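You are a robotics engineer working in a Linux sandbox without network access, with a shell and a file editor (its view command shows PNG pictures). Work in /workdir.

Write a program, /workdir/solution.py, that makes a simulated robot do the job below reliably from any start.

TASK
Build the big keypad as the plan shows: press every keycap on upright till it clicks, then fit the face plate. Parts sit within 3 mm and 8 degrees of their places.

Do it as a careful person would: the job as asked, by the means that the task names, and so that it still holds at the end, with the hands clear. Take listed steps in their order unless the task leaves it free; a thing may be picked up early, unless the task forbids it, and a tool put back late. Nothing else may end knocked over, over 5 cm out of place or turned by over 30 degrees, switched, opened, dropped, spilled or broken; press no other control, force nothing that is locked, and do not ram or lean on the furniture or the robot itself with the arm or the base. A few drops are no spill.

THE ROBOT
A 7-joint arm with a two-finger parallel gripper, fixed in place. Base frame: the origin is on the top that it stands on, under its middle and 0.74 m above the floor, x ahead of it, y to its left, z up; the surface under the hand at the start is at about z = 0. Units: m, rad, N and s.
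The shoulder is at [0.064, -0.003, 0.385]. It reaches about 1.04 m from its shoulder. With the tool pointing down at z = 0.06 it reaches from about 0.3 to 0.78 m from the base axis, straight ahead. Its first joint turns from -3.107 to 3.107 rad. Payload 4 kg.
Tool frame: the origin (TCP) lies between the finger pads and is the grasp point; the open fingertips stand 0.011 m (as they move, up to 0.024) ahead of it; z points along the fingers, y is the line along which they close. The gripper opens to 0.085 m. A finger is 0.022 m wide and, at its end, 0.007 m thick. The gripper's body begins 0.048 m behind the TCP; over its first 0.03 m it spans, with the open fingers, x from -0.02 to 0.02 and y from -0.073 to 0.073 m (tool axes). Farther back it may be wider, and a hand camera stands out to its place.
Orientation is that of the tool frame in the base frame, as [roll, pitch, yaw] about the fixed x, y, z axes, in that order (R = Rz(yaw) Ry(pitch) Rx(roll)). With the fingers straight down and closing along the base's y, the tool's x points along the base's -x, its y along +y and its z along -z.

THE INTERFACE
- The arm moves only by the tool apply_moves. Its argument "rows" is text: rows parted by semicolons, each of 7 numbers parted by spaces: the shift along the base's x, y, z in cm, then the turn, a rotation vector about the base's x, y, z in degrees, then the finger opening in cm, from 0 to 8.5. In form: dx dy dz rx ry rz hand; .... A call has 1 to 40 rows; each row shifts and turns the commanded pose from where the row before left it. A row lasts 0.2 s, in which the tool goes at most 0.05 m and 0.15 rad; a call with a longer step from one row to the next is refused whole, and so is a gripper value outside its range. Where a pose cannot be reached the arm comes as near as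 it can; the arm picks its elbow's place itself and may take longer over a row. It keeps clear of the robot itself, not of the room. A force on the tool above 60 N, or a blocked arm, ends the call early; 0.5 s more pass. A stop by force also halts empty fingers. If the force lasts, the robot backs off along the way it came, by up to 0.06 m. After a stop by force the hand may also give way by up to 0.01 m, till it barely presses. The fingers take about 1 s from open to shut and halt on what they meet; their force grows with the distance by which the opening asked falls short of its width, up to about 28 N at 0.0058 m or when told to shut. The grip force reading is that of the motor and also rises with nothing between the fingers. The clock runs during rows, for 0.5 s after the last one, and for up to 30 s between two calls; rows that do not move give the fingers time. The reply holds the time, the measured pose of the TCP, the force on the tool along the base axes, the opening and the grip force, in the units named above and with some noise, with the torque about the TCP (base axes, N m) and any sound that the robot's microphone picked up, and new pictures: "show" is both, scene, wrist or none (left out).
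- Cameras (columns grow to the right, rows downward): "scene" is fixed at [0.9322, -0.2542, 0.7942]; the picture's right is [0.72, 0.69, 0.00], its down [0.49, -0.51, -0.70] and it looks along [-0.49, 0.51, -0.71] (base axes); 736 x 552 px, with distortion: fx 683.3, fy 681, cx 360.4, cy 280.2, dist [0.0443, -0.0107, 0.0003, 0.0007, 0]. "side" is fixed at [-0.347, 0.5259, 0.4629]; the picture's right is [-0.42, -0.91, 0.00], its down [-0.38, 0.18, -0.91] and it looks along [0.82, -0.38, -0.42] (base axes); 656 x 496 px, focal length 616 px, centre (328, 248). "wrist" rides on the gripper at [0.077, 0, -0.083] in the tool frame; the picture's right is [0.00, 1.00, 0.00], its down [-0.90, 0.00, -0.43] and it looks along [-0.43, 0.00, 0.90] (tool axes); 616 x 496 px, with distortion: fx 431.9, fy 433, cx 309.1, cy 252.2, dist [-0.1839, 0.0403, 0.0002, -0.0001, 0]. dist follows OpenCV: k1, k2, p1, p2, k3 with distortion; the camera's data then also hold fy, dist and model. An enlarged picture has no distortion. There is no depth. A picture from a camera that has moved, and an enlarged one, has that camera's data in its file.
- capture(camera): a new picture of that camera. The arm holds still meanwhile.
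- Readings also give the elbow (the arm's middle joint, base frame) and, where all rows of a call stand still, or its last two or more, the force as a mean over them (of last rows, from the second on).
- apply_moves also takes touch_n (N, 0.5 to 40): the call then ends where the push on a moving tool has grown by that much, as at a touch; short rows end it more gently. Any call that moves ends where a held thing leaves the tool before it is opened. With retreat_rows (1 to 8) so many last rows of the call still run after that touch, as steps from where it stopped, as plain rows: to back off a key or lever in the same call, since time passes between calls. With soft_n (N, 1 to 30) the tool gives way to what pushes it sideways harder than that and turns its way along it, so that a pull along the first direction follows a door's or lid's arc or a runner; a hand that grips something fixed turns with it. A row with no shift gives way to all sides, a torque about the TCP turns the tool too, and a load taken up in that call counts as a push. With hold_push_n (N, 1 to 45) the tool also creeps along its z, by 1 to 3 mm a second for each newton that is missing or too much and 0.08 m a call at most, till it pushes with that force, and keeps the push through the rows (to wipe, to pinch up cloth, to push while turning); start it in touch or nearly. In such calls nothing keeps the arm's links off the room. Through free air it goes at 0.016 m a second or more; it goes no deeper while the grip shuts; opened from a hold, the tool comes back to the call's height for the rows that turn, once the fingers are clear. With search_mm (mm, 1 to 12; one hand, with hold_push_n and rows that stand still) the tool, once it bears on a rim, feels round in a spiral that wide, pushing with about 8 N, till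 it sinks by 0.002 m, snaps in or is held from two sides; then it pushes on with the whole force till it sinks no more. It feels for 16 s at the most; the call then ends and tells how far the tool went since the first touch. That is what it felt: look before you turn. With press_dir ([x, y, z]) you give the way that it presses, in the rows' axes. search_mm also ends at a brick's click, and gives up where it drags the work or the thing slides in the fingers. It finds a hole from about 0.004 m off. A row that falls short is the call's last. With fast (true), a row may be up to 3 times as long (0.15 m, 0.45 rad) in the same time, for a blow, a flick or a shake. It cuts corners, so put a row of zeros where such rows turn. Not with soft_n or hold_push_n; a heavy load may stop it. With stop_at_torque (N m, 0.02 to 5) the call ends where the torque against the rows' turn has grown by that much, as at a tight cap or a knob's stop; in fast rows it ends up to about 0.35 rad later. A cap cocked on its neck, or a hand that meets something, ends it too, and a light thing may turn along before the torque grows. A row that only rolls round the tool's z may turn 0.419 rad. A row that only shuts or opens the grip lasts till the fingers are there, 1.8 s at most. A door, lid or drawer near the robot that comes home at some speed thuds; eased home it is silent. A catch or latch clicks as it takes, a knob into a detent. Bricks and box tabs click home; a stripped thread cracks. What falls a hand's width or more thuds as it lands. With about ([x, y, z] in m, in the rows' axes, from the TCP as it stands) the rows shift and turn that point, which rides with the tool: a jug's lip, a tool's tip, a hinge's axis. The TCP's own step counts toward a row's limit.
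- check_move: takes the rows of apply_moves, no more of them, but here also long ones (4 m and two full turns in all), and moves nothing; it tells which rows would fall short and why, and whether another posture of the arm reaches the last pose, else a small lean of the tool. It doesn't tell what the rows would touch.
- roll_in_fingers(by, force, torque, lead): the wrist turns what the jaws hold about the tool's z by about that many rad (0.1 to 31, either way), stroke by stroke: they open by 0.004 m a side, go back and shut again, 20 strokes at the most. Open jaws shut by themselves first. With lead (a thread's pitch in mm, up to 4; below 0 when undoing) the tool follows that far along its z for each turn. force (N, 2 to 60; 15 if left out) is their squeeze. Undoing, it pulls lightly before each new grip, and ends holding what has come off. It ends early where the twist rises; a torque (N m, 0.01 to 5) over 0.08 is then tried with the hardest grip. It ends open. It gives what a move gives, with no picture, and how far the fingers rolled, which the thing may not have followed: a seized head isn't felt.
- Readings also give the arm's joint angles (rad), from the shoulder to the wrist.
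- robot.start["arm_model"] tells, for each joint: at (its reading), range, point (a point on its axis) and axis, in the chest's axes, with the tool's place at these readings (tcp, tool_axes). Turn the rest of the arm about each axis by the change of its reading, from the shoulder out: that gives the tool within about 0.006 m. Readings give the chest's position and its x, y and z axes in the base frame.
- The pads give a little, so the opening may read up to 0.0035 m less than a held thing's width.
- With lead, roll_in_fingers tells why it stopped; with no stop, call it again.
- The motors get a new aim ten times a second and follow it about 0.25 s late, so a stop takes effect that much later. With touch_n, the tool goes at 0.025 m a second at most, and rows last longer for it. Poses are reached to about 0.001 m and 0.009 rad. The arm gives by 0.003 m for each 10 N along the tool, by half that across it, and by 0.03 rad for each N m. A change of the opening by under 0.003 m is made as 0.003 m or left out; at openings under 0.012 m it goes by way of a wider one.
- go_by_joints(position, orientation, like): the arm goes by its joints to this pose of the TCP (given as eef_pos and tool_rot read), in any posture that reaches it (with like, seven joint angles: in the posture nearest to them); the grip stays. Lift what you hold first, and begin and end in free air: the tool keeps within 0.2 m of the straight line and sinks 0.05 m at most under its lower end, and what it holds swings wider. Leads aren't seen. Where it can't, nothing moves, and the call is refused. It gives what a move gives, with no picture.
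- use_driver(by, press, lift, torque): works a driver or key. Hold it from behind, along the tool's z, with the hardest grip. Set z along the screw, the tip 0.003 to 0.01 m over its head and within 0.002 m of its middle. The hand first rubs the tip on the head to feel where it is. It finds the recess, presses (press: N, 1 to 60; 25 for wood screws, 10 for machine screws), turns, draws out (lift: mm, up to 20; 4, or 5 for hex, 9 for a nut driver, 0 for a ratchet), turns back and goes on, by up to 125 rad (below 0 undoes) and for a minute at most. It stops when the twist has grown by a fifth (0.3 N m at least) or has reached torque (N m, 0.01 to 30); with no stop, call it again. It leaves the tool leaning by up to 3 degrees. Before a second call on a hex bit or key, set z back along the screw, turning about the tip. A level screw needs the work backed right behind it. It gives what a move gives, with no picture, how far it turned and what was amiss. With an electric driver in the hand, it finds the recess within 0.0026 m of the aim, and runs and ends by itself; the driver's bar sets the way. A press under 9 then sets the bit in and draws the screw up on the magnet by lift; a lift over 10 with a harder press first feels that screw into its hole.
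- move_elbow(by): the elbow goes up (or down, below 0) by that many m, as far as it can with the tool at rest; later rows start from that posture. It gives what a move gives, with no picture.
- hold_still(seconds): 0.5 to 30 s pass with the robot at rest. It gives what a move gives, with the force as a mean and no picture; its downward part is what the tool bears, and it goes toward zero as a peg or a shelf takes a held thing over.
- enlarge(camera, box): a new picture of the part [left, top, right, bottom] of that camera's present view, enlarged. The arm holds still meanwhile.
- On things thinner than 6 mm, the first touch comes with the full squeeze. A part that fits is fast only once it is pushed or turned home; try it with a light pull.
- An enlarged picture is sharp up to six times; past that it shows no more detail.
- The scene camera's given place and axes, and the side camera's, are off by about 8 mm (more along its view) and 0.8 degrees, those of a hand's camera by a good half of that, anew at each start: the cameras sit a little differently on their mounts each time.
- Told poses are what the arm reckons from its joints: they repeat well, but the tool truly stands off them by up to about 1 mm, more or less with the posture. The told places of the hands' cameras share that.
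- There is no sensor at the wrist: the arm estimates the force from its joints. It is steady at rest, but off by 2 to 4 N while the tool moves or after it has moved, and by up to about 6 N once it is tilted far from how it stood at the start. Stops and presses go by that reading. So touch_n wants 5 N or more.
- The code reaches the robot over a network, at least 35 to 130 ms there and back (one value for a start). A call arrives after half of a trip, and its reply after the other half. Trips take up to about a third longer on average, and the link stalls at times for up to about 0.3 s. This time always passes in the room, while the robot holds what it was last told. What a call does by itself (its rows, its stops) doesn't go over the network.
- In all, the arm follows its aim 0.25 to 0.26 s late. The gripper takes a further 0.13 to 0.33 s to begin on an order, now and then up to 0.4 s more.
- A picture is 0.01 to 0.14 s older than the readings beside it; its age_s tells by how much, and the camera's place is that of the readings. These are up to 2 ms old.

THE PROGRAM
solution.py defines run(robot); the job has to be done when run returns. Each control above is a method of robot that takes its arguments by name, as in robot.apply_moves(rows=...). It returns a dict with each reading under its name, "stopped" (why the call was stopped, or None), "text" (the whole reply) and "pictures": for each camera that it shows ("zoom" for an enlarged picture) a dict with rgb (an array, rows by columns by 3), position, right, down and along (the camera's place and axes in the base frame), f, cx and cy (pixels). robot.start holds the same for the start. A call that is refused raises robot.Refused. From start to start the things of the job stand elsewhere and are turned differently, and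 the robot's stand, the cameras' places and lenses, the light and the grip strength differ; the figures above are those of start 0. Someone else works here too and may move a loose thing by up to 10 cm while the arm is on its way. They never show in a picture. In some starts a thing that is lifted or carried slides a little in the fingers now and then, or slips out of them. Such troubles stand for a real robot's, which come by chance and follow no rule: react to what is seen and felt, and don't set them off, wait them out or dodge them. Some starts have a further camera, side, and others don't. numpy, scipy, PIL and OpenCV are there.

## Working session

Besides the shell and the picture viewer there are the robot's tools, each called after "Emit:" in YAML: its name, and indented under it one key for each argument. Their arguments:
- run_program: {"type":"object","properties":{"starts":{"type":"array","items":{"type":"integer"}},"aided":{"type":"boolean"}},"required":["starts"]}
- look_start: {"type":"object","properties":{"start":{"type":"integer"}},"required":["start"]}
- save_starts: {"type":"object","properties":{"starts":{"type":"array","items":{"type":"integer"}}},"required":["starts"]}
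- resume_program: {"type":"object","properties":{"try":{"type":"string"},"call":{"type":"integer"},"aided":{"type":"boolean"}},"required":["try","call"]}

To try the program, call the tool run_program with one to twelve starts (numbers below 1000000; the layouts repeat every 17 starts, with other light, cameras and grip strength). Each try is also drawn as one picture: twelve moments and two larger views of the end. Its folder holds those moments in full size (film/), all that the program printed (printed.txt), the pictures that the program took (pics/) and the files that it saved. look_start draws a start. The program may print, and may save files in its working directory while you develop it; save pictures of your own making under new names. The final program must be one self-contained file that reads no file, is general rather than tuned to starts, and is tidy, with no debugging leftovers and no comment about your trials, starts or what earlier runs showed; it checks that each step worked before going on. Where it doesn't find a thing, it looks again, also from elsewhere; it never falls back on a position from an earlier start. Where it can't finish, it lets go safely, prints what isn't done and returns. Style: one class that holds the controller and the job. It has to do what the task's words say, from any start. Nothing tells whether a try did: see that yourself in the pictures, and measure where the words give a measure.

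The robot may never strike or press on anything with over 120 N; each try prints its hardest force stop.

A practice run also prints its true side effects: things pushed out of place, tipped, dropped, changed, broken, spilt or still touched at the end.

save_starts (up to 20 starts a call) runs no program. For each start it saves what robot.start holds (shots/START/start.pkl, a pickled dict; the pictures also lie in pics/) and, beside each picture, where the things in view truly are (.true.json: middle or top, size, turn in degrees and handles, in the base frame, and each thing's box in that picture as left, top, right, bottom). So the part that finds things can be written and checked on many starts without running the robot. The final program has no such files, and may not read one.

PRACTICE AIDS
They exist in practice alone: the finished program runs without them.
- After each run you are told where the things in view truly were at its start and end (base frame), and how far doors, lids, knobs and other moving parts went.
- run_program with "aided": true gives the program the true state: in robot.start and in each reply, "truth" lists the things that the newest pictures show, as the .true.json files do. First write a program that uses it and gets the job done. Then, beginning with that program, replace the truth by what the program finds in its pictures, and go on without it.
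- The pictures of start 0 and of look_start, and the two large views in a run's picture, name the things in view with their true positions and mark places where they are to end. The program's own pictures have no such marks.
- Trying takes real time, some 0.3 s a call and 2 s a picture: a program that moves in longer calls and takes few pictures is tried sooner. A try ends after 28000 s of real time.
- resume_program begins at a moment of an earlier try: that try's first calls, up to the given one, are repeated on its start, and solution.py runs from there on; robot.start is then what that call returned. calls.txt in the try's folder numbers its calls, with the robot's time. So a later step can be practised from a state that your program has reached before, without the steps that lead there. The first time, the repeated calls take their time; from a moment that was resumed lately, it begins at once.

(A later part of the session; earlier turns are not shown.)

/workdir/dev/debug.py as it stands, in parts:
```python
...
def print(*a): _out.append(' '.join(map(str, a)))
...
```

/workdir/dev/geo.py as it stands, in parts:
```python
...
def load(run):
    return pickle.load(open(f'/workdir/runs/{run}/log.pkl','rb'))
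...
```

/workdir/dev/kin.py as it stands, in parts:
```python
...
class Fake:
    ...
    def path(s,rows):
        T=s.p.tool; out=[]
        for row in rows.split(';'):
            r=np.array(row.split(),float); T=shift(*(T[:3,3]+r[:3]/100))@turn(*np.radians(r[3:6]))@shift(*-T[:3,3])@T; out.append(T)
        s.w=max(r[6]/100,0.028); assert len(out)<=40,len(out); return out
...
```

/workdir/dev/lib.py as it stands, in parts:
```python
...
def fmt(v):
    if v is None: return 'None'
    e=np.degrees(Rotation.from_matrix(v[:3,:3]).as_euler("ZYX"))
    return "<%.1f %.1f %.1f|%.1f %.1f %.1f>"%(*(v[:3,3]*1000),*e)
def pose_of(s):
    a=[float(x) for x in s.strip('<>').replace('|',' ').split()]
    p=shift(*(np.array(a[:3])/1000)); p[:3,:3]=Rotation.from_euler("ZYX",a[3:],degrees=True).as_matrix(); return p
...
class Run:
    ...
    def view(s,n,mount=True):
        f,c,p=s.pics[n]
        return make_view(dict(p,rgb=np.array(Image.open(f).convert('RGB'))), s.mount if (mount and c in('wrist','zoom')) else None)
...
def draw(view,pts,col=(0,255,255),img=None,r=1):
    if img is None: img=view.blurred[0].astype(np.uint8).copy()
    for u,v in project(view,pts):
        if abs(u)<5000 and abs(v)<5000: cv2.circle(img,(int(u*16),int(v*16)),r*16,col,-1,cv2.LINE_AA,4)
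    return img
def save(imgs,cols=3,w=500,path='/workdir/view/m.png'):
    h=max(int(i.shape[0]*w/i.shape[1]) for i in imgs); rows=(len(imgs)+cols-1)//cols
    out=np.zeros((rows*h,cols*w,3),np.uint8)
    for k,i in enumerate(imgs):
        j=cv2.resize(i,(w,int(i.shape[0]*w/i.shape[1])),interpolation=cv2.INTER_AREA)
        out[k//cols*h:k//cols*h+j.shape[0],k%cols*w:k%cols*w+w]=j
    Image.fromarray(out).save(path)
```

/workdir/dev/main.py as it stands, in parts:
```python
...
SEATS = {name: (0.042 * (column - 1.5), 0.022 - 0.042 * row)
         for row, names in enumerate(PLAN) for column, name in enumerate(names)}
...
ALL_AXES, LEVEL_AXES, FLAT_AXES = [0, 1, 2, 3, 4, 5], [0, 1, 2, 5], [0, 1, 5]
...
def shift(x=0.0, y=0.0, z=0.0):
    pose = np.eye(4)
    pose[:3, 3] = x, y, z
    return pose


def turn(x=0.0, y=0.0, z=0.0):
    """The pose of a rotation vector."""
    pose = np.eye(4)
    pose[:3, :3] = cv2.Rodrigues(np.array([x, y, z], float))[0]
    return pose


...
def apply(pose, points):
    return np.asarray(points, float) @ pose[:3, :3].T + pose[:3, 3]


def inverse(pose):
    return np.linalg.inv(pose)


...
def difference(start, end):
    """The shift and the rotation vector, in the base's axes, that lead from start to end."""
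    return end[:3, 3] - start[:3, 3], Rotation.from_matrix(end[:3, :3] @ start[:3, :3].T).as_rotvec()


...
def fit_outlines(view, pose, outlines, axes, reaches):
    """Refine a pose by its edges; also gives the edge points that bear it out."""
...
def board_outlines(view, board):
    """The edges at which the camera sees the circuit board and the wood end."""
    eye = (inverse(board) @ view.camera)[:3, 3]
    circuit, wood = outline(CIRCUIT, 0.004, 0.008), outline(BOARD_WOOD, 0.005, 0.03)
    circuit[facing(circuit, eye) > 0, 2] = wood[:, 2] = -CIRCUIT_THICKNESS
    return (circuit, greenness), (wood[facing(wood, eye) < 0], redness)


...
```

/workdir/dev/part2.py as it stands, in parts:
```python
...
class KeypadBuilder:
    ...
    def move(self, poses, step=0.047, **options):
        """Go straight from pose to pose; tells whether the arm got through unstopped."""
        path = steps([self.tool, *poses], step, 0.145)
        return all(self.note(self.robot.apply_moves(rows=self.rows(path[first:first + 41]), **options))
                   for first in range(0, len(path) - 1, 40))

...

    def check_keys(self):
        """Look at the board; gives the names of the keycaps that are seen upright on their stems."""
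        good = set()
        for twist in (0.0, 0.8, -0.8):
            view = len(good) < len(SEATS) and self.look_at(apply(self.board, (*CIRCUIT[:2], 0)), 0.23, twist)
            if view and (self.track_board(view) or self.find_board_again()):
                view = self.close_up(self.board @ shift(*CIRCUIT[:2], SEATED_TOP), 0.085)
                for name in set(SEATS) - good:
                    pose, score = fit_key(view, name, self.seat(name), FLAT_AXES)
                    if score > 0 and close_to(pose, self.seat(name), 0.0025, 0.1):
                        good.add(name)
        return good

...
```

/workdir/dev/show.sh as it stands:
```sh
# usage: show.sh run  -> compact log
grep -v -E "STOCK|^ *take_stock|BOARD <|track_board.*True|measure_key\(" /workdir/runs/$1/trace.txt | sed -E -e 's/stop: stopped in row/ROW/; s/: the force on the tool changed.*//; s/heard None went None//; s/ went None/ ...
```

Emit:
run_program:
  starts: [7,8,9,10,11,12,14,16,20,35]

```text
start 7: the program ran to its end; ended at 488 s after 357 calls; force stops 0; side effects: none; picture: runs/012_start7/film.png
truly, at the start (base frame, m): face plate middle [0.714, 0.333, 0.018], turned -3.0 degrees; number keycap middle [0.09, 0.239, 0.012], turned 8.0 degrees; clear keycap middle [0.15, 0.239, 0.012], turned -5.0 degrees; number keycap middle [0.21, 0.239, 0.012], turned 84.0 degrees; number keycap middle [0.27, 0.239, 0.012], turned -12.0 degrees; number keycap middle [0.09, 0.311, 0.012], turned -6.0 degrees; number keycap middle [0.15, 0.311, 0.012], turned -88.0 degrees; confirm keycap middle [0.21, 0.311, 0.012], turned 4.0 degrees; number keycap middle [0.27, 0.311, 0.012], turned 14.0 degrees; number keycap middle [0.616, 0.203, 0.012], turned -10.0 degrees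; number keycap middle [0.676, 0.199, 0.012], turned 3.0 degrees; cancel keycap middle [0.723, 0.189, 0.012], turned -117.0 degrees; number keycap middle [0.796, 0.192, 0.012], turned 90.0 degrees; switch board middle [0.45, 0.27, 0.029], turned 0.0 degrees; keypad plan middle [0.455, 0.57, 0.133], turned 0.0 degrees; small keycap tray middle [0.18, 0.275, 0.006], turned 0.0 degrees
truly, at the end (base frame, m): face plate middle [0.451, 0.27, 0.052], turned 0.0 degrees; number keycap middle [0.387, 0.208, 0.042], turned 0.0 degrees; clear keycap middle [0.513, 0.25, 0.042], turned -1.0 degrees; number keycap middle [0.429, 0.292, 0.042], turned 0.0 degrees; number keycap middle [0.471, 0.208, 0.042], turned 0.0 degrees; number keycap middle [0.387, 0.25, 0.042], turned 0.0 degrees; number keycap middle [0.387, 0.292, 0.042], turned 0.0 degrees; confirm keycap middle [0.513, 0.208, 0.042], turned 0.0 degrees; number keycap middle [0.471, 0.25, 0.042], turned 0.0 degrees; number keycap middle [0.471, 0.292, 0.042], turned 0.0 degrees; number keycap middle [0.429, 0.208, 0.042], turned 0.0 degrees; cancel keycap middle [0.513, 0.292, 0.042], turned 0.0 degrees; number keycap middle [0.429, 0.25, 0.042], turned 0.0 degrees; switch board middle [0.45, 0.27, 0.029], turned 0.0 degrees; small keycap tray middle [0.18, 0.275, 0.006], turned 0.0 degrees; keypad plan middle [0.455, 0.57, 0.133], turned 0.0 degrees
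The keypad is built. cpu 30 t 488

start 8: the program ran to its end; ended at 473 s after 345 calls; force stops 0; side effects: none; picture: runs/012_start8/film.png
truly, at the start (base frame, m): face plate middle [0.709, 0.333, 0.018], turned 2.0 degrees; number keycap middle [0.09, 0.239, 0.012], turned 8.0 degrees; clear keycap middle [0.15, 0.239, 0.012], turned -5.0 degrees; number keycap middle [0.21, 0.239, 0.012], turned 84.0 degrees; number keycap middle [0.27, 0.239, 0.012], turned -12.0 degrees; number keycap middle [0.09, 0.311, 0.012], turned -6.0 degrees; number keycap middle [0.15, 0.311, 0.012], turned -88.0 degrees; confirm keycap middle [0.21, 0.311, 0.012], turned 4.0 degrees; number keycap middle [0.27, 0.311, 0.012], turned 14.0 degrees; number keycap middle [0.623, 0.194, 0.012], turned -5.0 degrees; number keycap middle [0.683, 0.196, 0.012], turned 8.0 degrees; cancel keycap middle [0.743, 0.198, 0.012], turned -1.0 degrees; number keycap middle [0.818, 0.194, 0.012], turned -19.0 degrees; switch board middle [0.45, 0.27, 0.029], turned 0.0 degrees; keypad plan middle [0.432, 0.564, 0.133], turned 1.0 degrees; small keycap tray middle [0.18, 0.275, 0.006], turned 0.0 degrees
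truly, at the end (base frame, m): face plate middle [0.451, 0.269, 0.052], turned 0.0 degrees; number keycap middle [0.387, 0.208, 0.042], turned 0.0 degrees; clear keycap middle [0.513, 0.25, 0.042], turned -1.0 degrees; number keycap middle [0.429, 0.292, 0.042], turned 0.0 degrees; number keycap middle [0.471, 0.208, 0.042], turned 0.0 degrees; number keycap middle [0.387, 0.25, 0.042], turned 0.0 degrees; number keycap middle [0.387, 0.292, 0.042], turned 0.0 degrees; confirm keycap middle [0.513, 0.208, 0.042], turned 0.0 degrees; number keycap middle [0.471, 0.25, 0.042], turned 0.0 degrees; number keycap middle [0.471, 0.292, 0.042], turned 0.0 degrees; number keycap middle [0.429, 0.208, 0.042], turned 0.0 degrees; cancel keycap middle [0.513, 0.292, 0.042], turned 0.0 degrees; number keycap middle [0.429, 0.25, 0.042], turned 1.0 degrees; switch board middle [0.45, 0.27, 0.029], turned 0.0 degrees; small keycap tray middle [0.18, 0.275, 0.006], turned 0.0 degrees; keypad plan middle [0.432, 0.564, 0.133], turned 1.0 degrees
The keypad is built. cpu 29 t 472

start 9: the program ran to its end; ended at 473 s after 343 calls; force stops 0; side effects: none; picture: runs/012_start9/film.png
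truly, at the start (base frame, m): face plate middle [0.725, 0.329, 0.018], turned 1.0 degrees; number keycap middle [0.09, 0.239, 0.012], turned 8.0 degrees; clear keycap middle [0.15, 0.239, 0.012], turned -5.0 degrees; number keycap middle [0.21, 0.239, 0.012], turned 84.0 degrees; number keycap middle [0.27, 0.239, 0.012], turned -12.0 degrees; number keycap middle [0.09, 0.311, 0.012], turned -6.0 degrees; number keycap middle [0.15, 0.311, 0.012], turned -88.0 degrees; confirm keycap middle [0.21, 0.311, 0.012], turned 4.0 degrees; number keycap middle [0.27, 0.311, 0.012], turned 14.0 degrees; number keycap middle [0.638, 0.191, 0.012], turned -6.0 degrees; number keycap middle [0.698, 0.192, 0.012], turned 7.0 degrees; cancel keycap middle [0.758, 0.194, 0.012], turned -2.0 degrees; number keycap middle [0.818, 0.195, 0.012], turned 94.0 degrees; switch board middle [0.45, 0.27, 0.029], turned 0.0 degrees; small keycap tray middle [0.18, 0.275, 0.006], turned 0.0 degrees; large keycap tray middle [0.726, 0.295, 0.006], turned 1.0 degrees
truly, at the end (base frame, m): face plate middle [0.45, 0.27, 0.052], turned 0.0 degrees; number keycap middle [0.387, 0.208, 0.042], turned 0.0 degrees; clear keycap middle [0.513, 0.249, 0.042], turned 0.0 degrees; number keycap middle [0.429, 0.292, 0.042], turned 0.0 degrees; number keycap middle [0.471, 0.207, 0.042], turned 0.0 degrees; number keycap middle [0.387, 0.25, 0.042], turned 0.0 degrees; number keycap middle [0.387, 0.292, 0.042], turned 0.0 degrees; confirm keycap middle [0.513, 0.207, 0.042], turned 0.0 degrees; number keycap middle [0.471, 0.249, 0.042], turned 0.0 degrees; number keycap middle [0.471, 0.291, 0.042], turned 0.0 degrees; number keycap middle [0.429, 0.208, 0.042], turned 0.0 degrees; cancel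 keycap middle [0.513, 0.291, 0.042], turned 0.0 degrees; number keycap middle [0.429, 0.25, 0.042], turned 0.0 degrees; switch board middle [0.45, 0.27, 0.029], turned 0.0 degrees; small keycap tray middle [0.18, 0.275, 0.006], turned 0.0 degrees; keypad plan middle [0.48, 0.563, 0.133], turned 2.0 degrees
The keypad is built. cpu 29 t 473

start 10: the program ran to its end; ended at 466 s after 347 calls; force stops 0; side effects: none; picture: runs/012_start10/film.png
truly, at the start (base frame, m): face plate middle [0.71, 0.324, 0.018], turned -1.0 degrees; number keycap middle [0.09, 0.239, 0.012], turned 8.0 degrees; clear keycap middle [0.15, 0.239, 0.012], turned -5.0 degrees; number keycap middle [0.21, 0.239, 0.012], turned 84.0 degrees; number keycap middle [0.27, 0.239, 0.012], turned -12.0 degrees; number keycap middle [0.09, 0.311, 0.012], turned -6.0 degrees; number keycap middle [0.15, 0.311, 0.012], turned -88.0 degrees; confirm keycap middle [0.21, 0.311, 0.012], turned 4.0 degrees; number keycap middle [0.27, 0.311, 0.012], turned 14.0 degrees; number keycap middle [0.618, 0.189, 0.012], turned -8.0 degrees; number keycap middle [0.676, 0.199, 0.012], turned -156.0 degrees; cancel keycap middle [0.738, 0.187, 0.012], turned -4.0 degrees; number keycap middle [0.814, 0.191, 0.012], turned -70.0 degrees; switch board middle [0.45, 0.27, 0.029], turned 0.0 degrees; large keycap tray middle [0.71, 0.29, 0.006], turned -1.0 degrees; keypad plan middle [0.47, 0.56, 0.133], turned 2.0 degrees
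truly, at the end (base frame, m): face plate middle [0.45, 0.27, 0.052], turned 0.0 degrees; number keycap middle [0.387, 0.208, 0.042], turned 0.0 degrees; clear keycap middle [0.513, 0.25, 0.042], turned 0.0 degrees; number keycap middle [0.429, 0.292, 0.042], turned 0.0 degrees; number keycap middle [0.471, 0.208, 0.042], turned 0.0 degrees; number keycap middle [0.387, 0.25, 0.042], turned 1.0 degrees; number keycap middle [0.387, 0.292, 0.042], turned 1.0 degrees; confirm keycap middle [0.513, 0.208, 0.042], turned 0.0 degrees; number keycap middle [0.471, 0.25, 0.042], turned 0.0 degrees; number keycap middle [0.471, 0.292, 0.042], turned 0.0 degrees; number keycap middle [0.429, 0.208, 0.042], turned 0.0 degrees; cancel keycap middle [0.513, 0.292, 0.042], turned 0.0 degrees; number keycap middle [0.429, 0.25, 0.042], turned 0.0 degrees; switch board middle [0.45, 0.27, 0.029], turned 0.0 degrees; small keycap tray middle [0.18, 0.275, 0.006], turned 0.0 degrees; keypad plan middle [0.47, 0.56, 0.133], turned 2.0 degrees
The keypad is built. cpu 31 t 466

start 11: the program ran to its end; ended at 482 s after 330 calls; force stops 0; side effects: none; picture: runs/012_start11/film.png
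truly, at the start (base frame, m): face plate middle [0.714, 0.335, 0.018], turned 3.0 degrees; number keycap middle [0.091, 0.246, 0.012], turned 4.0 degrees; clear keycap middle [0.151, 0.242, 0.012], turned -9.0 degrees; number keycap middle [0.211, 0.239, 0.012], turned 80.0 degrees; number keycap middle [0.271, 0.235, 0.012], turned -16.0 degrees; number keycap middle [0.095, 0.318, 0.012], turned -10.0 degrees; number keycap middle [0.155, 0.314, 0.012], turned -92.0 degrees; confirm keycap middle [0.215, 0.311, 0.012], turned 0.0 degrees; number keycap middle [0.275, 0.307, 0.012], turned 10.0 degrees; number keycap middle [0.632, 0.194, 0.012], turned -4.0 degrees; number keycap middle [0.679, 0.2, 0.012], turned 106.0 degrees; cancel keycap middle [0.757, 0.179, 0.012], turned 175.0 degrees; number keycap middle [0.824, 0.186, 0.012], turned 154.0 degrees; switch board middle [0.45, 0.27, 0.029], turned 0.0 degrees; hole punch lever middle [0.877, -0.32, 0.138], turned to -0.0 degrees (shut 0.0, open 16.0)
truly, at the end (base frame, m): face plate middle [0.451, 0.269, 0.052], turned 0.0 degrees; number keycap middle [0.387, 0.207, 0.042], turned 0.0 degrees; clear keycap middle [0.513, 0.249, 0.042], turned 1.0 degrees; number keycap middle [0.429, 0.291, 0.042], turned 0.0 degrees; number keycap middle [0.471, 0.207, 0.042], turned 0.0 degrees; number keycap middle [0.387, 0.249, 0.042], turned 0.0 degrees; number keycap middle [0.387, 0.291, 0.042], turned 0.0 degrees; confirm keycap middle [0.513, 0.207, 0.042], turned 0.0 degrees; number keycap middle [0.471, 0.249, 0.042], turned 0.0 degrees; number keycap middle [0.471, 0.291, 0.042], turned 0.0 degrees; number keycap middle [0.429, 0.207, 0.042], turned 0.0 degrees; cancel keycap middle [0.513, 0.291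, 0.042], turned -1.0 degrees; number keycap middle [0.429, 0.249, 0.042], turned 0.0 degrees; switch board middle [0.45, 0.269, 0.029], turned 0.0 degrees; small keycap tray middle [0.183, 0.277, 0.006], turned -4.0 degrees; keypad plan middle [0.46, 0.572, 0.133], turned 0.0 degrees
truly, parts that move: hole punch lever turns from 0 (shut) to 16 (open) degrees: -0 at the start, -0 to -0 on the way, -0 at the end
The keypad is built. cpu 33 t 482

start 12: the program ran to its end; ended at 431 s after 313 calls; force stops 0; side effects: none; picture: runs/012_start12/film.png
truly, at the start (base frame, m): face plate middle [0.72, 0.339, 0.018], turned 0.0 degrees; number keycap middle [0.09, 0.239, 0.012], turned 8.0 degrees; clear keycap middle [0.15, 0.239, 0.012], turned -5.0 degrees; number keycap middle [0.21, 0.239, 0.012], turned 84.0 degrees; number keycap middle [0.27, 0.239, 0.012], turned -12.0 degrees; number keycap middle [0.09, 0.311, 0.012], turned -6.0 degrees; number keycap middle [0.15, 0.311, 0.012], turned -88.0 degrees; confirm keycap middle [0.21, 0.311, 0.012], turned 4.0 degrees; number keycap middle [0.27, 0.311, 0.012], turned 14.0 degrees; number keycap middle [0.63, 0.203, 0.012], turned -7.0 degrees; number keycap middle [0.688, 0.192, 0.012], turned -99.0 degrees; cancel keycap middle [0.75, 0.203, 0.012], turned -3.0 degrees; number keycap middle [0.866, 0.184, 0.008], turned -5.0 degrees; switch board middle [0.45, 0.27, 0.029], turned 0.0 degrees; small keycap tray middle [0.18, 0.275, 0.006], turned 0.0 degrees; keypad plan middle [0.455, 0.572, 0.133], turned 0.0 degrees
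truly, at the end (base frame, m): face plate middle [0.45, 0.27, 0.052], turned 0.0 degrees; number keycap middle [0.387, 0.208, 0.042], turned 0.0 degrees; clear keycap middle [0.513, 0.249, 0.042], turned 0.0 degrees; number keycap middle [0.429, 0.292, 0.042], turned 0.0 degrees; number keycap middle [0.471, 0.208, 0.042], turned 0.0 degrees; number keycap middle [0.387, 0.25, 0.042], turned 0.0 degrees; number keycap middle [0.387, 0.292, 0.042], turned 0.0 degrees; confirm keycap middle [0.513, 0.207, 0.042], turned 0.0 degrees; number keycap middle [0.471, 0.25, 0.042], turned 0.0 degrees; number keycap middle [0.471, 0.292, 0.042], turned 0.0 degrees; number keycap middle [0.429, 0.208, 0.042], turned 0.0 degrees; cancel keycap middle [0.513, 0.291, 0.042], turned 0.0 degrees; number keycap middle [0.429, 0.25, 0.042], turned 1.0 degrees; switch board middle [0.45, 0.27, 0.029], turned 0.0 degrees; small keycap tray middle [0.18, 0.275, 0.006], turned 0.0 degrees; keypad plan middle [0.455, 0.572, 0.133], turned 0.0 degrees
The keypad is built. cpu 31 t 431

start 14: the program ran to its end; ended at 468 s after 341 calls; force stops 0; side effects: none; picture: runs/012_start14/film.png
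truly, at the start (base frame, m): face plate middle [0.708, 0.33, 0.018], turned 2.0 degrees; number keycap middle [0.09, 0.239, 0.012], turned 8.0 degrees; clear keycap middle [0.15, 0.239, 0.012], turned -5.0 degrees; number keycap middle [0.21, 0.239, 0.012], turned 84.0 degrees; number keycap middle [0.27, 0.239, 0.012], turned -12.0 degrees; number keycap middle [0.09, 0.311, 0.012], turned -6.0 degrees; number keycap middle [0.15, 0.311, 0.012], turned -88.0 degrees; confirm keycap middle [0.21, 0.311, 0.012], turned 4.0 degrees; number keycap middle [0.27, 0.311, 0.012], turned 14.0 degrees; number keycap middle [0.623, 0.191, 0.012], turned -5.0 degrees; number keycap middle [0.683, 0.193, 0.012], turned 8.0 degrees; cancel keycap middle [0.743, 0.195, 0.012], turned -1.0 degrees; number keycap middle [0.878, 0.264, 0.008], turned 126.0 degrees
truly, at the end (base frame, m): face plate middle [0.451, 0.27, 0.052], turned 0.0 degrees; number keycap middle [0.387, 0.207, 0.042], turned 0.0 degrees; clear keycap middle [0.513, 0.25, 0.042], turned 0.0 degrees; number keycap middle [0.429, 0.292, 0.042], turned 0.0 degrees; number keycap middle [0.471, 0.208, 0.042], turned 0.0 degrees; number keycap middle [0.387, 0.249, 0.042], turned 0.0 degrees; number keycap middle [0.387, 0.291, 0.042], turned 0.0 degrees; confirm keycap middle [0.513, 0.208, 0.042], turned 0.0 degrees; number keycap middle [0.471, 0.25, 0.042], turned 0.0 degrees; number keycap middle [0.471, 0.292, 0.042], turned 0.0 degrees; number keycap middle [0.429, 0.208, 0.042], turned 0.0 degrees; cancel keycap middle [0.513, 0.292, 0.042], turned 0.0 degrees; number keycap middle [0.429, 0.25, 0.042], turned 0.0 degrees; switch board middle [0.45, 0.27, 0.029], turned 0.0 degrees; small keycap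 tray middle [0.18, 0.275, 0.006], turned 0.0 degrees; keypad plan middle [0.45, 0.57, 0.133], turned 0.0 degrees
The keypad is built. cpu 30 t 468

start 16: the program ran to its end; ended at 432 s after 318 calls; force stops 0; side effects: none; picture: runs/012_start16/film.png
truly, at the start (base frame, m): face plate middle [0.721, 0.335, 0.018], turned -1.0 degrees; number keycap middle [0.09, 0.239, 0.012], turned 8.0 degrees; clear keycap middle [0.15, 0.239, 0.012], turned -5.0 degrees; number keycap middle [0.21, 0.239, 0.012], turned 84.0 degrees; number keycap middle [0.27, 0.239, 0.012], turned -12.0 degrees; number keycap middle [0.09, 0.311, 0.012], turned -6.0 degrees; number keycap middle [0.15, 0.311, 0.012], turned -88.0 degrees; confirm keycap middle [0.21, 0.311, 0.012], turned 4.0 degrees; number keycap middle [0.27, 0.311, 0.012], turned 14.0 degrees; number keycap middle [0.629, 0.2, 0.012], turned -8.0 degrees; number keycap middle [0.689, 0.199, 0.012], turned 5.0 degrees; cancel keycap middle [0.754, 0.18, 0.012], turned 122.0 degrees; number keycap middle [0.809, 0.198, 0.012], turned 92.0 degrees; hole punch lever middle [0.877, -0.32, 0.138], turned to -0.0 degrees (shut 0.0, open 16.0); hole punch middle [0.888, -0.32, 0.099], turned -90.0 degrees
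truly, at the end (base frame, m): face plate middle [0.451, 0.269, 0.052], turned 0.0 degrees; number keycap middle [0.387, 0.207, 0.042], turned 0.0 degrees; clear keycap middle [0.513, 0.25, 0.042], turned -1.0 degrees; number keycap middle [0.429, 0.291, 0.042], turned 0.0 degrees; number keycap middle [0.471, 0.208, 0.042], turned 0.0 degrees; number keycap middle [0.387, 0.249, 0.042], turned 0.0 degrees; number keycap middle [0.387, 0.291, 0.042], turned 0.0 degrees; confirm keycap middle [0.513, 0.208, 0.042], turned 1.0 degrees; number keycap middle [0.471, 0.25, 0.042], turned 0.0 degrees; number keycap middle [0.471, 0.292, 0.042], turned 0.0 degrees; number keycap middle [0.429, 0.207, 0.042], turned 0.0 degrees; cancel keycap middle [0.513, 0.292, 0.042], turned 0.0 degrees; number keycap middle [0.429, 0.249, 0.042], turned 0.0 degrees; switch board middle [0.45, 0.27, 0.029], turned 0.0 degrees; small keycap tray middle [0.18, 0.275, 0.006], turned 0.0 degrees; keypad plan middle [0.45, 0.57, 0.133], turned 0.0 degrees
truly, parts that move: hole punch lever turns from 0 (shut) to 16 (open) degrees: -0 at the start, -0 to -0 on the way, -0 at the end
The keypad is built. cpu 27 t 432

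start 20: the program ran to its end; ended at 475 s after 343 calls; force stops 0; side effects: none; picture: runs/012_start20/film.png
truly, at the start (base frame, m): face plate middle [0.719, 0.345, 0.018], turned -1.0 degrees; number keycap middle [0.09, 0.243, 0.012], turned 6.0 degrees; clear keycap middle [0.15, 0.241, 0.012], turned -7.0 degrees; number keycap middle [0.21, 0.238, 0.012], turned 82.0 degrees; number keycap middle [0.27, 0.236, 0.012], turned -14.0 degrees; number keycap middle [0.092, 0.315, 0.012], turned -8.0 degrees; number keycap middle [0.152, 0.312, 0.012], turned -90.0 degrees; confirm keycap middle [0.212, 0.31, 0.012], turned 2.0 degrees; number keycap middle [0.272, 0.308, 0.012], turned 12.0 degrees; number keycap middle [0.628, 0.21, 0.012], turned -8.0 degrees; number keycap middle [0.681, 0.218, 0.012], turned -83.0 degrees; cancel keycap middle [0.759, 0.189, 0.012], turned -148.0 degrees; number keycap middle [0.82, 0.22, 0.012], turned 28.0 degrees; switch board middle [0.45, 0.27, 0.029], turned 0.0 degrees; hole punch lever middle [0.877, -0.32, 0.138], turned to -0.0 degrees (shut 0.0, open 16.0)
truly, at the end (base frame, m): face plate middle [0.451, 0.27, 0.052], turned 0.0 degrees; number keycap middle [0.387, 0.208, 0.042], turned 0.0 degrees; clear keycap middle [0.513, 0.25, 0.042], turned 1.0 degrees; number keycap middle [0.429, 0.292, 0.042], turned 0.0 degrees; number keycap middle [0.471, 0.208, 0.042], turned 0.0 degrees; number keycap middle [0.387, 0.25, 0.042], turned 0.0 degrees; number keycap middle [0.387, 0.292, 0.042], turned 0.0 degrees; confirm keycap middle [0.513, 0.208, 0.042], turned 0.0 degrees; number keycap middle [0.471, 0.25, 0.042], turned 1.0 degrees; number keycap middle [0.471, 0.292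, 0.042], turned 0.0 degrees; number keycap middle [0.429, 0.208, 0.042], turned 0.0 degrees; cancel keycap middle [0.513, 0.292, 0.042], turned 0.0 degrees; number keycap middle [0.429, 0.25, 0.042], turned 0.0 degrees; switch board middle [0.45, 0.27, 0.029], turned 0.0 degrees; small keycap tray middle [0.181, 0.275, 0.006], turned -2.0 degrees; keypad plan middle [0.45, 0.57, 0.133], turned 0.0 degrees
truly, parts that move: hole punch lever turns from 0 (shut) to 16 (open) degrees: -0 at the start, -0 to -0 on the way, -0 at the end
The keypad is built. cpu 37 t 475

start 35: the program ran to its end; ended at 468 s after 322 calls; force stops 0; side effects: none; picture: runs/012_start35/film.png
truly, at the start (base frame, m): face plate middle [0.327, -0.67, 0.018], turned -89.0 degrees; number keycap middle [0.239, -0.04, 0.012], turned -82.0 degrees; clear keycap middle [0.239, -0.1, 0.012], turned -95.0 degrees; number keycap middle [0.239, -0.16, 0.012], turned -6.0 degrees; number keycap middle [0.239, -0.22, 0.012], turned -102.0 degrees; number keycap middle [0.311, -0.04, 0.012], turned -96.0 degrees; number keycap middle [0.311, -0.1, 0.012], turned -178.0 degrees; confirm keycap middle [0.311, -0.16, 0.012], turned -86.0 degrees; number keycap middle [0.311, -0.22, 0.012], turned -76.0 degrees; number keycap middle [0.189, -0.583, 0.012], turned -96.0 degrees; number keycap middle [0.191, -0.643, 0.012], turned -83.0 degrees; cancel keycap middle [0.192, -0.703, 0.012], turned -92.0 degrees; number keycap middle [0.193, -0.763, 0.012], turned 4.0 degrees; switch board middle [0.27, -0.4, 0.029], turned -90.0 degrees; keypad plan middle [0.558, -0.387, 0.133], turned -90.0 degrees; large keycap tray middle [0.293, -0.671, 0.006], turned -89.0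 degrees
truly, at the end (base frame, m): face plate middle [0.27, -0.4, 0.052], turned -90.0 degrees; number keycap middle [0.208, -0.337, 0.042], turned -90.0 degrees; clear keycap middle [0.25, -0.463, 0.042], turned -90.0 degrees; number keycap middle [0.292, -0.379, 0.042], turned -90.0 degrees; number keycap middle [0.208, -0.421, 0.042], turned -90.0 degrees; number keycap middle [0.25, -0.337, 0.042], turned -90.0 degrees; number keycap middle [0.292, -0.337, 0.042], turned -90.0 degrees; confirm keycap middle [0.208, -0.463, 0.042], turned -90.0 degrees; number keycap middle [0.25, -0.421, 0.042], turned -90.0 degrees; number keycap middle [0.292, -0.421, 0.042], turned -90.0 degrees; number keycap middle [0.208, -0.379, 0.042], turned -90.0 degrees; cancel keycap middle [0.292, -0.463, 0.042], turned -90.0 degrees; number keycap middle [0.25, -0.379, 0.042], turned -89.0 degrees; switch board middle [0.27, -0.4, 0.029], turned -90.0 degrees; small keycap tray middle [0.275, -0.13, 0.006], turned -90.0 degrees; keypad plan middle [0.558, -0.387, 0.133], turned -90.0 degrees
The keypad is built. cpu 28 t 468
```

```bash
cd /workdir/dev; cat > odd.py <<'E'
from lib import *
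import re
for d in sorted(glob.glob('/workdir/runs/%s_*'%sys.argv[1])):
    if not os.path.exists(d+'/trace.txt'): continue
    T=open(d+'/trace.txt').read().splitlines(); L=pickle.load(open(d+'/log.pkl','rb'))['log']; ev=[]; last=None; slides=[]
    for l in T:
        s=l.strip(); m=re.match(r'(\w+)\((\w+)?.*\) #(\d+)-(\d+) t(\d+) -> (.*)',s)
        if not m:
            if s.startswith(('EXC','LIMIT','Not done')): ev.append(s[:80])
            continue
        f,a,n0,n1,t,r=m.groups()
        if f in('put_down_here','set_aside','find_board_again') or (f=='take_up_stance' and int(n0)>5): ev.append('%s#%s'%(f,n0))
        elif r in('None','False') and f not in('take_stock','take_up_stance','fit_plate','pick_key'): ev.append('%s(%s)#%s'%(f,a or '',n0))
        if f=='measure_held_key' and r!='None':
            P=re.findall(r'<[^>]*>',s); e=inverse(pose_of(P[-2]))@pose_of(P[-1]); dd=np.linalg.norm(e[:3,3]); an=np.degrees(np.linalg.norm(difference(np.eye(4),e)[1]))
            if dd>0.0018 or an>3: slides.append('%s#%s:%.1fmm/%.0f'%(a,n0,dd*1e3,an))
    heard=[(e[0],e[3]['heard']) for e in L if e[3].get('heard') and e[3]['heard']!='snap']
    stops=[(e[0],e[3]['stopped'][:70]) for e in L if e[3].get('stopped') and 'touch_n' not in e[2]]
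    print(os.path.basename(d)[4:],'snaps',sum('snap' in str(e[3].get('heard')) for e in L),'looks',sum(l.startswith('take_stock') for l in T),*ev,'| slides',*slides,'|',*heard,*stops)
E
python3 odd.py 012; python3 odd.py 011
```

```text
start10 snaps 12 looks 3 grasp(plan)#34 | slides |
start11 snaps 12 looks 2 track_board(view)#279 find_board_again#279 | slides |
start12 snaps 12 looks 2 | slides |
start14 snaps 12 looks 2 put_down_here#282 set_aside#278 press_on(5)#277 | slides Clear#258:0.8mm/3 |
start16 snaps 12 looks 2 slip_onto_stem(7)#206 | slides |
start20 snaps 12 looks 3 grasp(plan)#34 | slides Clear#254:1.8mm/2 |
start35 snaps 12 looks 2 put_down_here#260 set_aside#257 press_on(5)#254 | slides |
start7 snaps 12 looks 3 slip_onto_stem(7)#246 grasp(plan)#290 | slides |
start8 snaps 12 looks 2 slip_onto_stem(7)#230 slip_onto_stem(7)#239 slip_onto_stem(7)#247 | slides | (250, 'stopped in row 5: it sank and bears again, or is held from two sides; ') (259, 'stopped in row 5: it sank and bears again, or is held from two sides; ')
start9 snaps 12 looks 2 slip_onto_stem(1)#190 slip_onto_stem(1)#198 | slides |
start15 snaps 12 looks 2 put_down_here#281 set_aside#270 press_on(8)#270 | slides |
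start3 snaps 10 looks 48 grasp(plan)#252 press_home(8)#298 press_on(8)#289 slip_onto_stem(7)#323 Not done: keycaps 1, 4 are not on, so the face plate is not fitted either. | slides |
start4 snaps 12 looks 4 look_at_plate()#321 | slides |
start6 snaps 12 looks 2 | slides |
```

```bash
cd /workdir/dev; awk '/^pick_key\(7/,/^press_on\(7/' ../runs/012_start8/trace.txt | sed -E 's/7:0.[0-9]+<[^>]*> //; s/stop: stopped in row/ROW/; s/: the force on.*//; s/heard None went None//;s/apply_moves//' | cut -c1-190; grep MOUNT ../runs/012_start8/trace.txt;  awk '/^pick_key\(1/,/^press_on\(1/' ../runs/012_start9/trace.txt | sed -E 's/1:0.[0-9]+<[^>]*> //; s/stop: stopped in row/ROW/; s/: the force on.*//; s/heard None went None//;s/apply_moves//' | grep -v track_b | cut -c1-190; grep MOUNT ../runs/012_start9/trace.txt
```

```text
pick_key(7:0.09<90.3 239.8 20.3|8.0 0.0 0.0>) #219-226 t326 -> <-0.1 -0.3 13.8|90.0 -0.2 -174.7>
  track_board(view) #229-229 t329 -> True
      BOARD <450.2 267.5 28.6|-0.1 0.0 0.0>
  measure_held_key(<-0.1 -0.3 13.8|90.0 -0.2 -174.7>) #229-230 t329 -> <-0.4 0.1 13.9|89.9 -0.2 -174.5>
      #233  {'touch_n': 11} pos [0.3872, 0.2069, 0.0724] F [1.7, 2.0, -0.4] w 0.0281  ROW 5
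    measure_held_key(<-0.4 0.1 13.9|89.9 -0.2 -174.5>) #233-234 t334 -> <-0.4 0.3 14.3|90.0 -0.2 -174.6>
  slip_onto_stem(<-0.4 0.1 13.9|89.9 -0.2 -174.5>) #230-234 t334 -> False
  track_board(view) #238-238 t336 -> True
      BOARD <450.1 267.8 28.6|-0.1 0.0 0.0>
  measure_held_key(<-0.4 0.1 13.9|89.9 -0.2 -174.5>) #238-239 t336 -> <-0.3 0.3 13.8|89.9 -0.2 -174.4>
      #241  {'touch_n': 11} pos [0.387, 0.2072, 0.0723] F [0.2, -1.9, 0.8] w 0.0281  ROW 5
    measure_held_key(<-0.3 0.3 13.8|89.9 -0.2 -174.4>) #241-242 t340 -> <-0.7 0.5 14.3|90.1 -0.2 -174.7>
  slip_onto_stem(<-0.3 0.3 13.8|89.9 -0.2 -174.4>) #239-242 t340 -> False
  track_board(view) #246-246 t342 -> True
      BOARD <450.1 267.5 28.6|-0.1 0.0 0.0>
  measure_held_key(<-0.3 0.3 13.8|89.9 -0.2 -174.4>) #246-247 t342 -> <-0.5 0.1 13.8|90.0 -0.2 -174.4>
      #249  {'touch_n': 11} pos [0.3863, 0.2073, 0.0724] F [0.5, -0.6, 0.8] w 0.0281  ROW 6
      #250  {'hold_push_n': 11, 'search_mm': 4} pos [0.3865, 0.2108, 0.0662] F [1.0, -1.1, 2.0] w 0.0281 heard None went [0.0001, 0.0033, -0.0061] ROW 5: it sank and bears again, or is held 
    measure_held_key(<-0.5 0.1 13.8|90.0 -0.2 -174.4>) #250-251 t352 -> <-0.6 0.4 14.2|90.0 -0.2 -174.7>
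  slip_onto_stem(<-0.5 0.1 13.8|90.0 -0.2 -174.4>) #247-251 t352 -> False
  track_board(view) #255-255 t354 -> True
      BOARD <450.0 267.3 28.6|-0.1 0.0 0.0>
  measure_held_key(<-0.5 0.1 13.8|90.0 -0.2 -174.4>) #255-256 t354 -> <-0.7 0.2 14.0|90.0 -0.2 -174.7>
      #258  {'touch_n': 11} pos [0.3869, 0.2075, 0.0723] F [1.2, -1.8, 0.6] w 0.0281  ROW 6
      #259  {'hold_push_n': 11, 'search_mm': 4} pos [0.387, 0.2097, 0.066] F [-0.7, -1.0, 0.8] w 0.0281 heard None went [-0.0001, 0.002, -0.0061] ROW 5: it sank and bears again, or is held f
    measure_held_key(<-0.7 0.2 14.0|90.0 -0.2 -174.7>) #259-260 t362 -> <-0.5 0.1 13.9|89.9 -0.2 -174.7>
  slip_onto_stem(<-0.7 0.2 14.0|90.0 -0.2 -174.7>) #256-260 t362 -> True
      #266  {'touch_n': 11} pos [0.3869, 0.205, 0.075] F [0.7, -1.0, 2.9] w 0.0  ROW 9
      #267  {'hold_push_n': 28} pos [0.387, 0.2054, 0.0736] F [-2.7, -6.3, 27.9] w 0.0 heard snap went None stop: None
  press_home(7) #262-268 t372 -> True
press_on(<-0.1 -0.3 13.8|90.0 -0.2 -174.7>) #226-268 t372 -> True
  MOUNT <-0.4 1.9 -8.5|0.1 -0.4 -0.1> BOARD <450.2 269.9 28.6|-0.1 0.0 0.0>
pick_key(1:0.09<150.4 311.5 21.9|-88.8 0.0 0.0>) #179-186 t266 -> <-0.2 -0.2 13.0|179.6 -0.1 180.0>
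      BOARD <450.3 268.6 29.9|-0.9 0.0 0.0>
  measure_held_key(<-0.2 -0.2 13.0|179.6 -0.1 180.0>) #189-190 t271 -> <1.0 0.3 13.1|-178.2 -0.9 180.0>
      #192  {'touch_n': 11} pos [0.3871, 0.2918, 0.0705] F [-2.2, -3.3, 1.7] w 0.028  ROW 7
    measure_held_key(<1.0 0.3 13.1|-178.2 -0.9 180.0>) #192-193 t276 -> <0.6 0.3 13.0|-178.3 -1.0 180.0>
  slip_onto_stem(<1.0 0.3 13.1|-178.2 -0.9 180.0>) #190-193 t276 -> False
      BOARD <450.2 268.7 29.9|-0.9 0.0 0.0>
  measure_held_key(<1.0 0.3 13.1|-178.2 -0.9 180.0>) #197-198 t278 -> <1.1 0.5 12.8|-178.4 -1.1 180.0>
      #200  {'touch_n': 11} pos [0.3886, 0.2917, 0.0731] F [-1.5, -2.3, 2.0] w 0.028  ROW 5
    measure_held_key(<1.1 0.5 12.8|-178.4 -1.1 180.0>) #200-201 t282 -> <0.5 0.2 13.3|-178.2 -1.0 180.0>
  slip_onto_stem(<1.1 0.5 12.8|-178.4 -1.1 180.0>) #198-201 t282 -> False
      BOARD <450.5 268.9 29.9|-0.9 0.0 0.0>
  measure_held_key(<1.1 0.5 12.8|-178.4 -1.1 180.0>) #205-206 t284 -> <0.6 0.5 13.5|-178.4 -1.1 180.0>
      #208  {'touch_n': 11} pos [0.387, 0.2916, 0.0672] F [-1.1, -1.7, 3.6] w 0.028  ROW 8
    measure_held_key(<0.6 0.5 13.5|-178.4 -1.1 180.0>) #208-209 t288 -> <0.7 0.4 13.3|-178.4 -0.9 180.0>
  slip_onto_stem(<0.6 0.5 13.5|-178.4 -1.1 180.0>) #206-209 t288 -> True
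      #215  {'touch_n': 11} pos [0.3882, 0.2926, 0.0757] F [-0.9, -1.8, 5.3] w 0.0  ROW 8
      #216  {'hold_push_n': 28} pos [0.3881, 0.293, 0.0742] F [-4.4, -6.0, 28.6] w 0.0 heard snap went None stop: None
  press_home(1) #211-217 t299 -> True
press_on(<-0.2 -0.2 13.0|179.6 -0.1 180.0>) #186-217 t299 -> True
  MOUNT <2.8 4.5 -7.2|1.0 -0.3 -0.4> BOARD <450.2 269.5 29.9|-0.7 0.0 0.0>
```

```bash
cd /workdir/dev; cat > t29.py <<'E'
from lib import *
import re, collections
by=collections.defaultdict(list); cases=[]
for d in sorted(glob.glob('/workdir/runs/01[12]_*')):
    T=open(d+'/trace.txt').read().splitlines(); st=int(d.split('start')[1])%17
    true=shift(0.27,-0.4,0.0285)@turn(z=-np.pi/2) if st==1 else shift(0.5 if st==13 else 0.45,0.27,0.0285)
    key=None; out=[]
    for i,l in enumerate(T):
        s=l.strip()
        if s.startswith('MOUNT'):
            P=re.findall(r'<[^>]*>',s); cal=pose_of(P[1]); print(os.path.basename(d)[4:].ljust(8),P[0],fmt(inverse(true)@cal))
        if s.startswith('pick_key'): key=s[9:s.index(':')]; first=True
        if s.startswith('check_keys'): key=None
        if s.startswith('BOARD') and key and first:
            first=False; e=inverse(true)@pose_of(s[6:])@shift(*SEATS[key]); by[key].append((e[:2,3]-SEATS[key])*1e3)
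            n=int(re.search(r'#(\d+)',T[i-1]).group(1)); cases.append((os.path.basename(d),key,n,true))
for k in SEATS:
    a=np.array(by[k]); print(k.ljust(8),'mean',a.mean(0).round(1),'sd',a.std(0).round(1),'max',np.abs(a).max(0).round(1))
pickle.dump(cases,open('track.pkl','wb'))
E
python3 t29.py
```

```text
start15  <5.4 -1.4 2.8|-0.0 0.3 -0.3> <0.6 -0.5 -0.5|0.1 0.0 0.0>
start3   <1.0 2.2 -3.4|0.4 -0.2 0.3> <-0.4 -0.5 0.2|-0.4 0.0 0.0>
start4   <1.8 -3.1 -0.4|0.5 -0.3 -0.0> <0.4 -0.3 -0.4|-0.3 0.0 0.0>
start6   <3.2 -6.3 5.6|0.3 -0.1 0.0> <0.0 0.1 -0.1|-0.2 0.0 0.0>
start10  <4.8 -0.1 5.0|0.5 0.1 0.6> <-0.8 -0.6 0.3|-0.5 0.0 0.0>
start11  <0.6 5.3 -8.8|0.3 0.2 -0.1> <0.3 -0.2 0.1|-0.5 0.0 0.0>
start12  <0.8 -2.3 2.6|-0.9 -0.0 -0.0> <1.0 -0.3 0.1|0.1 0.0 0.0>
start14  <1.6 0.0 3.8|0.9 -0.0 0.2> <0.3 -0.7 0.4|-0.8 0.0 0.0>
start16  <-2.9 0.4 -5.1|0.1 0.2 0.2> <0.3 -0.5 -0.2|-0.1 0.0 0.0>
start20  <0.4 -4.2 -5.6|0.6 -0.3 0.4> <0.6 -0.9 0.0|-0.5 0.0 0.0>
start35  <0.3 2.8 -5.2|0.1 0.0 0.0> <0.3 -0.4 0.3|0.1 0.0 0.0>
start7   <-3.3 0.2 1.7|0.4 -0.4 0.2> <0.3 0.3 0.4|-0.5 0.0 0.0>
start8   <-0.4 1.9 -8.5|0.1 -0.4 -0.1> <0.2 -0.1 0.1|-0.1 0.0 0.0>
start9   <2.8 4.5 -7.2|1.0 -0.3 -0.4> <0.2 -0.5 1.4|-0.7 0.0 0.0>
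1        mean [ 0.5 -0.3] sd [0.4 0.2] max [1.2 0.8]
2        mean [-0.  -0.6] sd [0.7 0.4] max [1.2 1.5]
3        mean [ 0.2 -0.8] sd [0.4 0.4] max [1.1 1.3]
Cancel   mean [ 0.1 -0.8] sd [0.4 0.3] max [1.  1.4]
4        mean [ 0.2 -0.3] sd [0.3 0.3] max [0.7 0.8]
5        mean [ 0.2 -0.6] sd [0.6 0.5] max [1.1 1.2]
6        mean [ 0.2 -0.4] sd [0.4 0.3] max [0.8 0.9]
Clear    mean [ 0.1 -0.6] sd [0.5 0.3] max [1.  1.3]
7        mean [ 0.1 -1.2] sd [0.4 1.1] max [0.9 3.1]
8        mean [ 0.3 -0.5] sd [0.4 0.4] max [1.  1.1]
9        mean [ 0.1 -0.4] sd [0.4 0.3] max [0.9 0.9]
Confirm  mean [ 0.2 -0.5] sd [0.5 0.4] max [1.  1.1]
```

```bash
cd /workdir/dev; cat > t30.py <<'E'
from lib import *
cases=pickle.load(open('track.pkl','rb')); ims=[]
for name,key,n,true in cases:
    if key=='7' and name in('012_start8','012_start16','012_start7'):
        R=Run(name); v=R.view(n); b=R.board
        p,c=fit_outlines(v,b,board_outlines(v,b),FLAT_AXES,(0.005,0.003,0.0015))
        im=draw(v,apply(b,np.vstack([e[:,:3] for e,q in board_outlines(v,b)])),(0,255,255)); im=draw(v,apply(p,c[:,:3]),(255,0,255),im); ims.append(im)
        print(name,n,fmt(inverse(b)@p),np.abs(c[:,3:5]).sum(0))
save(ims,3,616)
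E
python3 t30.py
```

```text
012_start16 205 <0.2 -2.4 0.0|0.1 0.0 0.0> [57. 21.]
012_start7 245 <0.4 -3.4 0.0|-0.1 0.0 0.0> [56. 26.]
012_start8 229 <0.0 -2.4 0.0|-0.1 0.0 0.0> [56. 24.]
```

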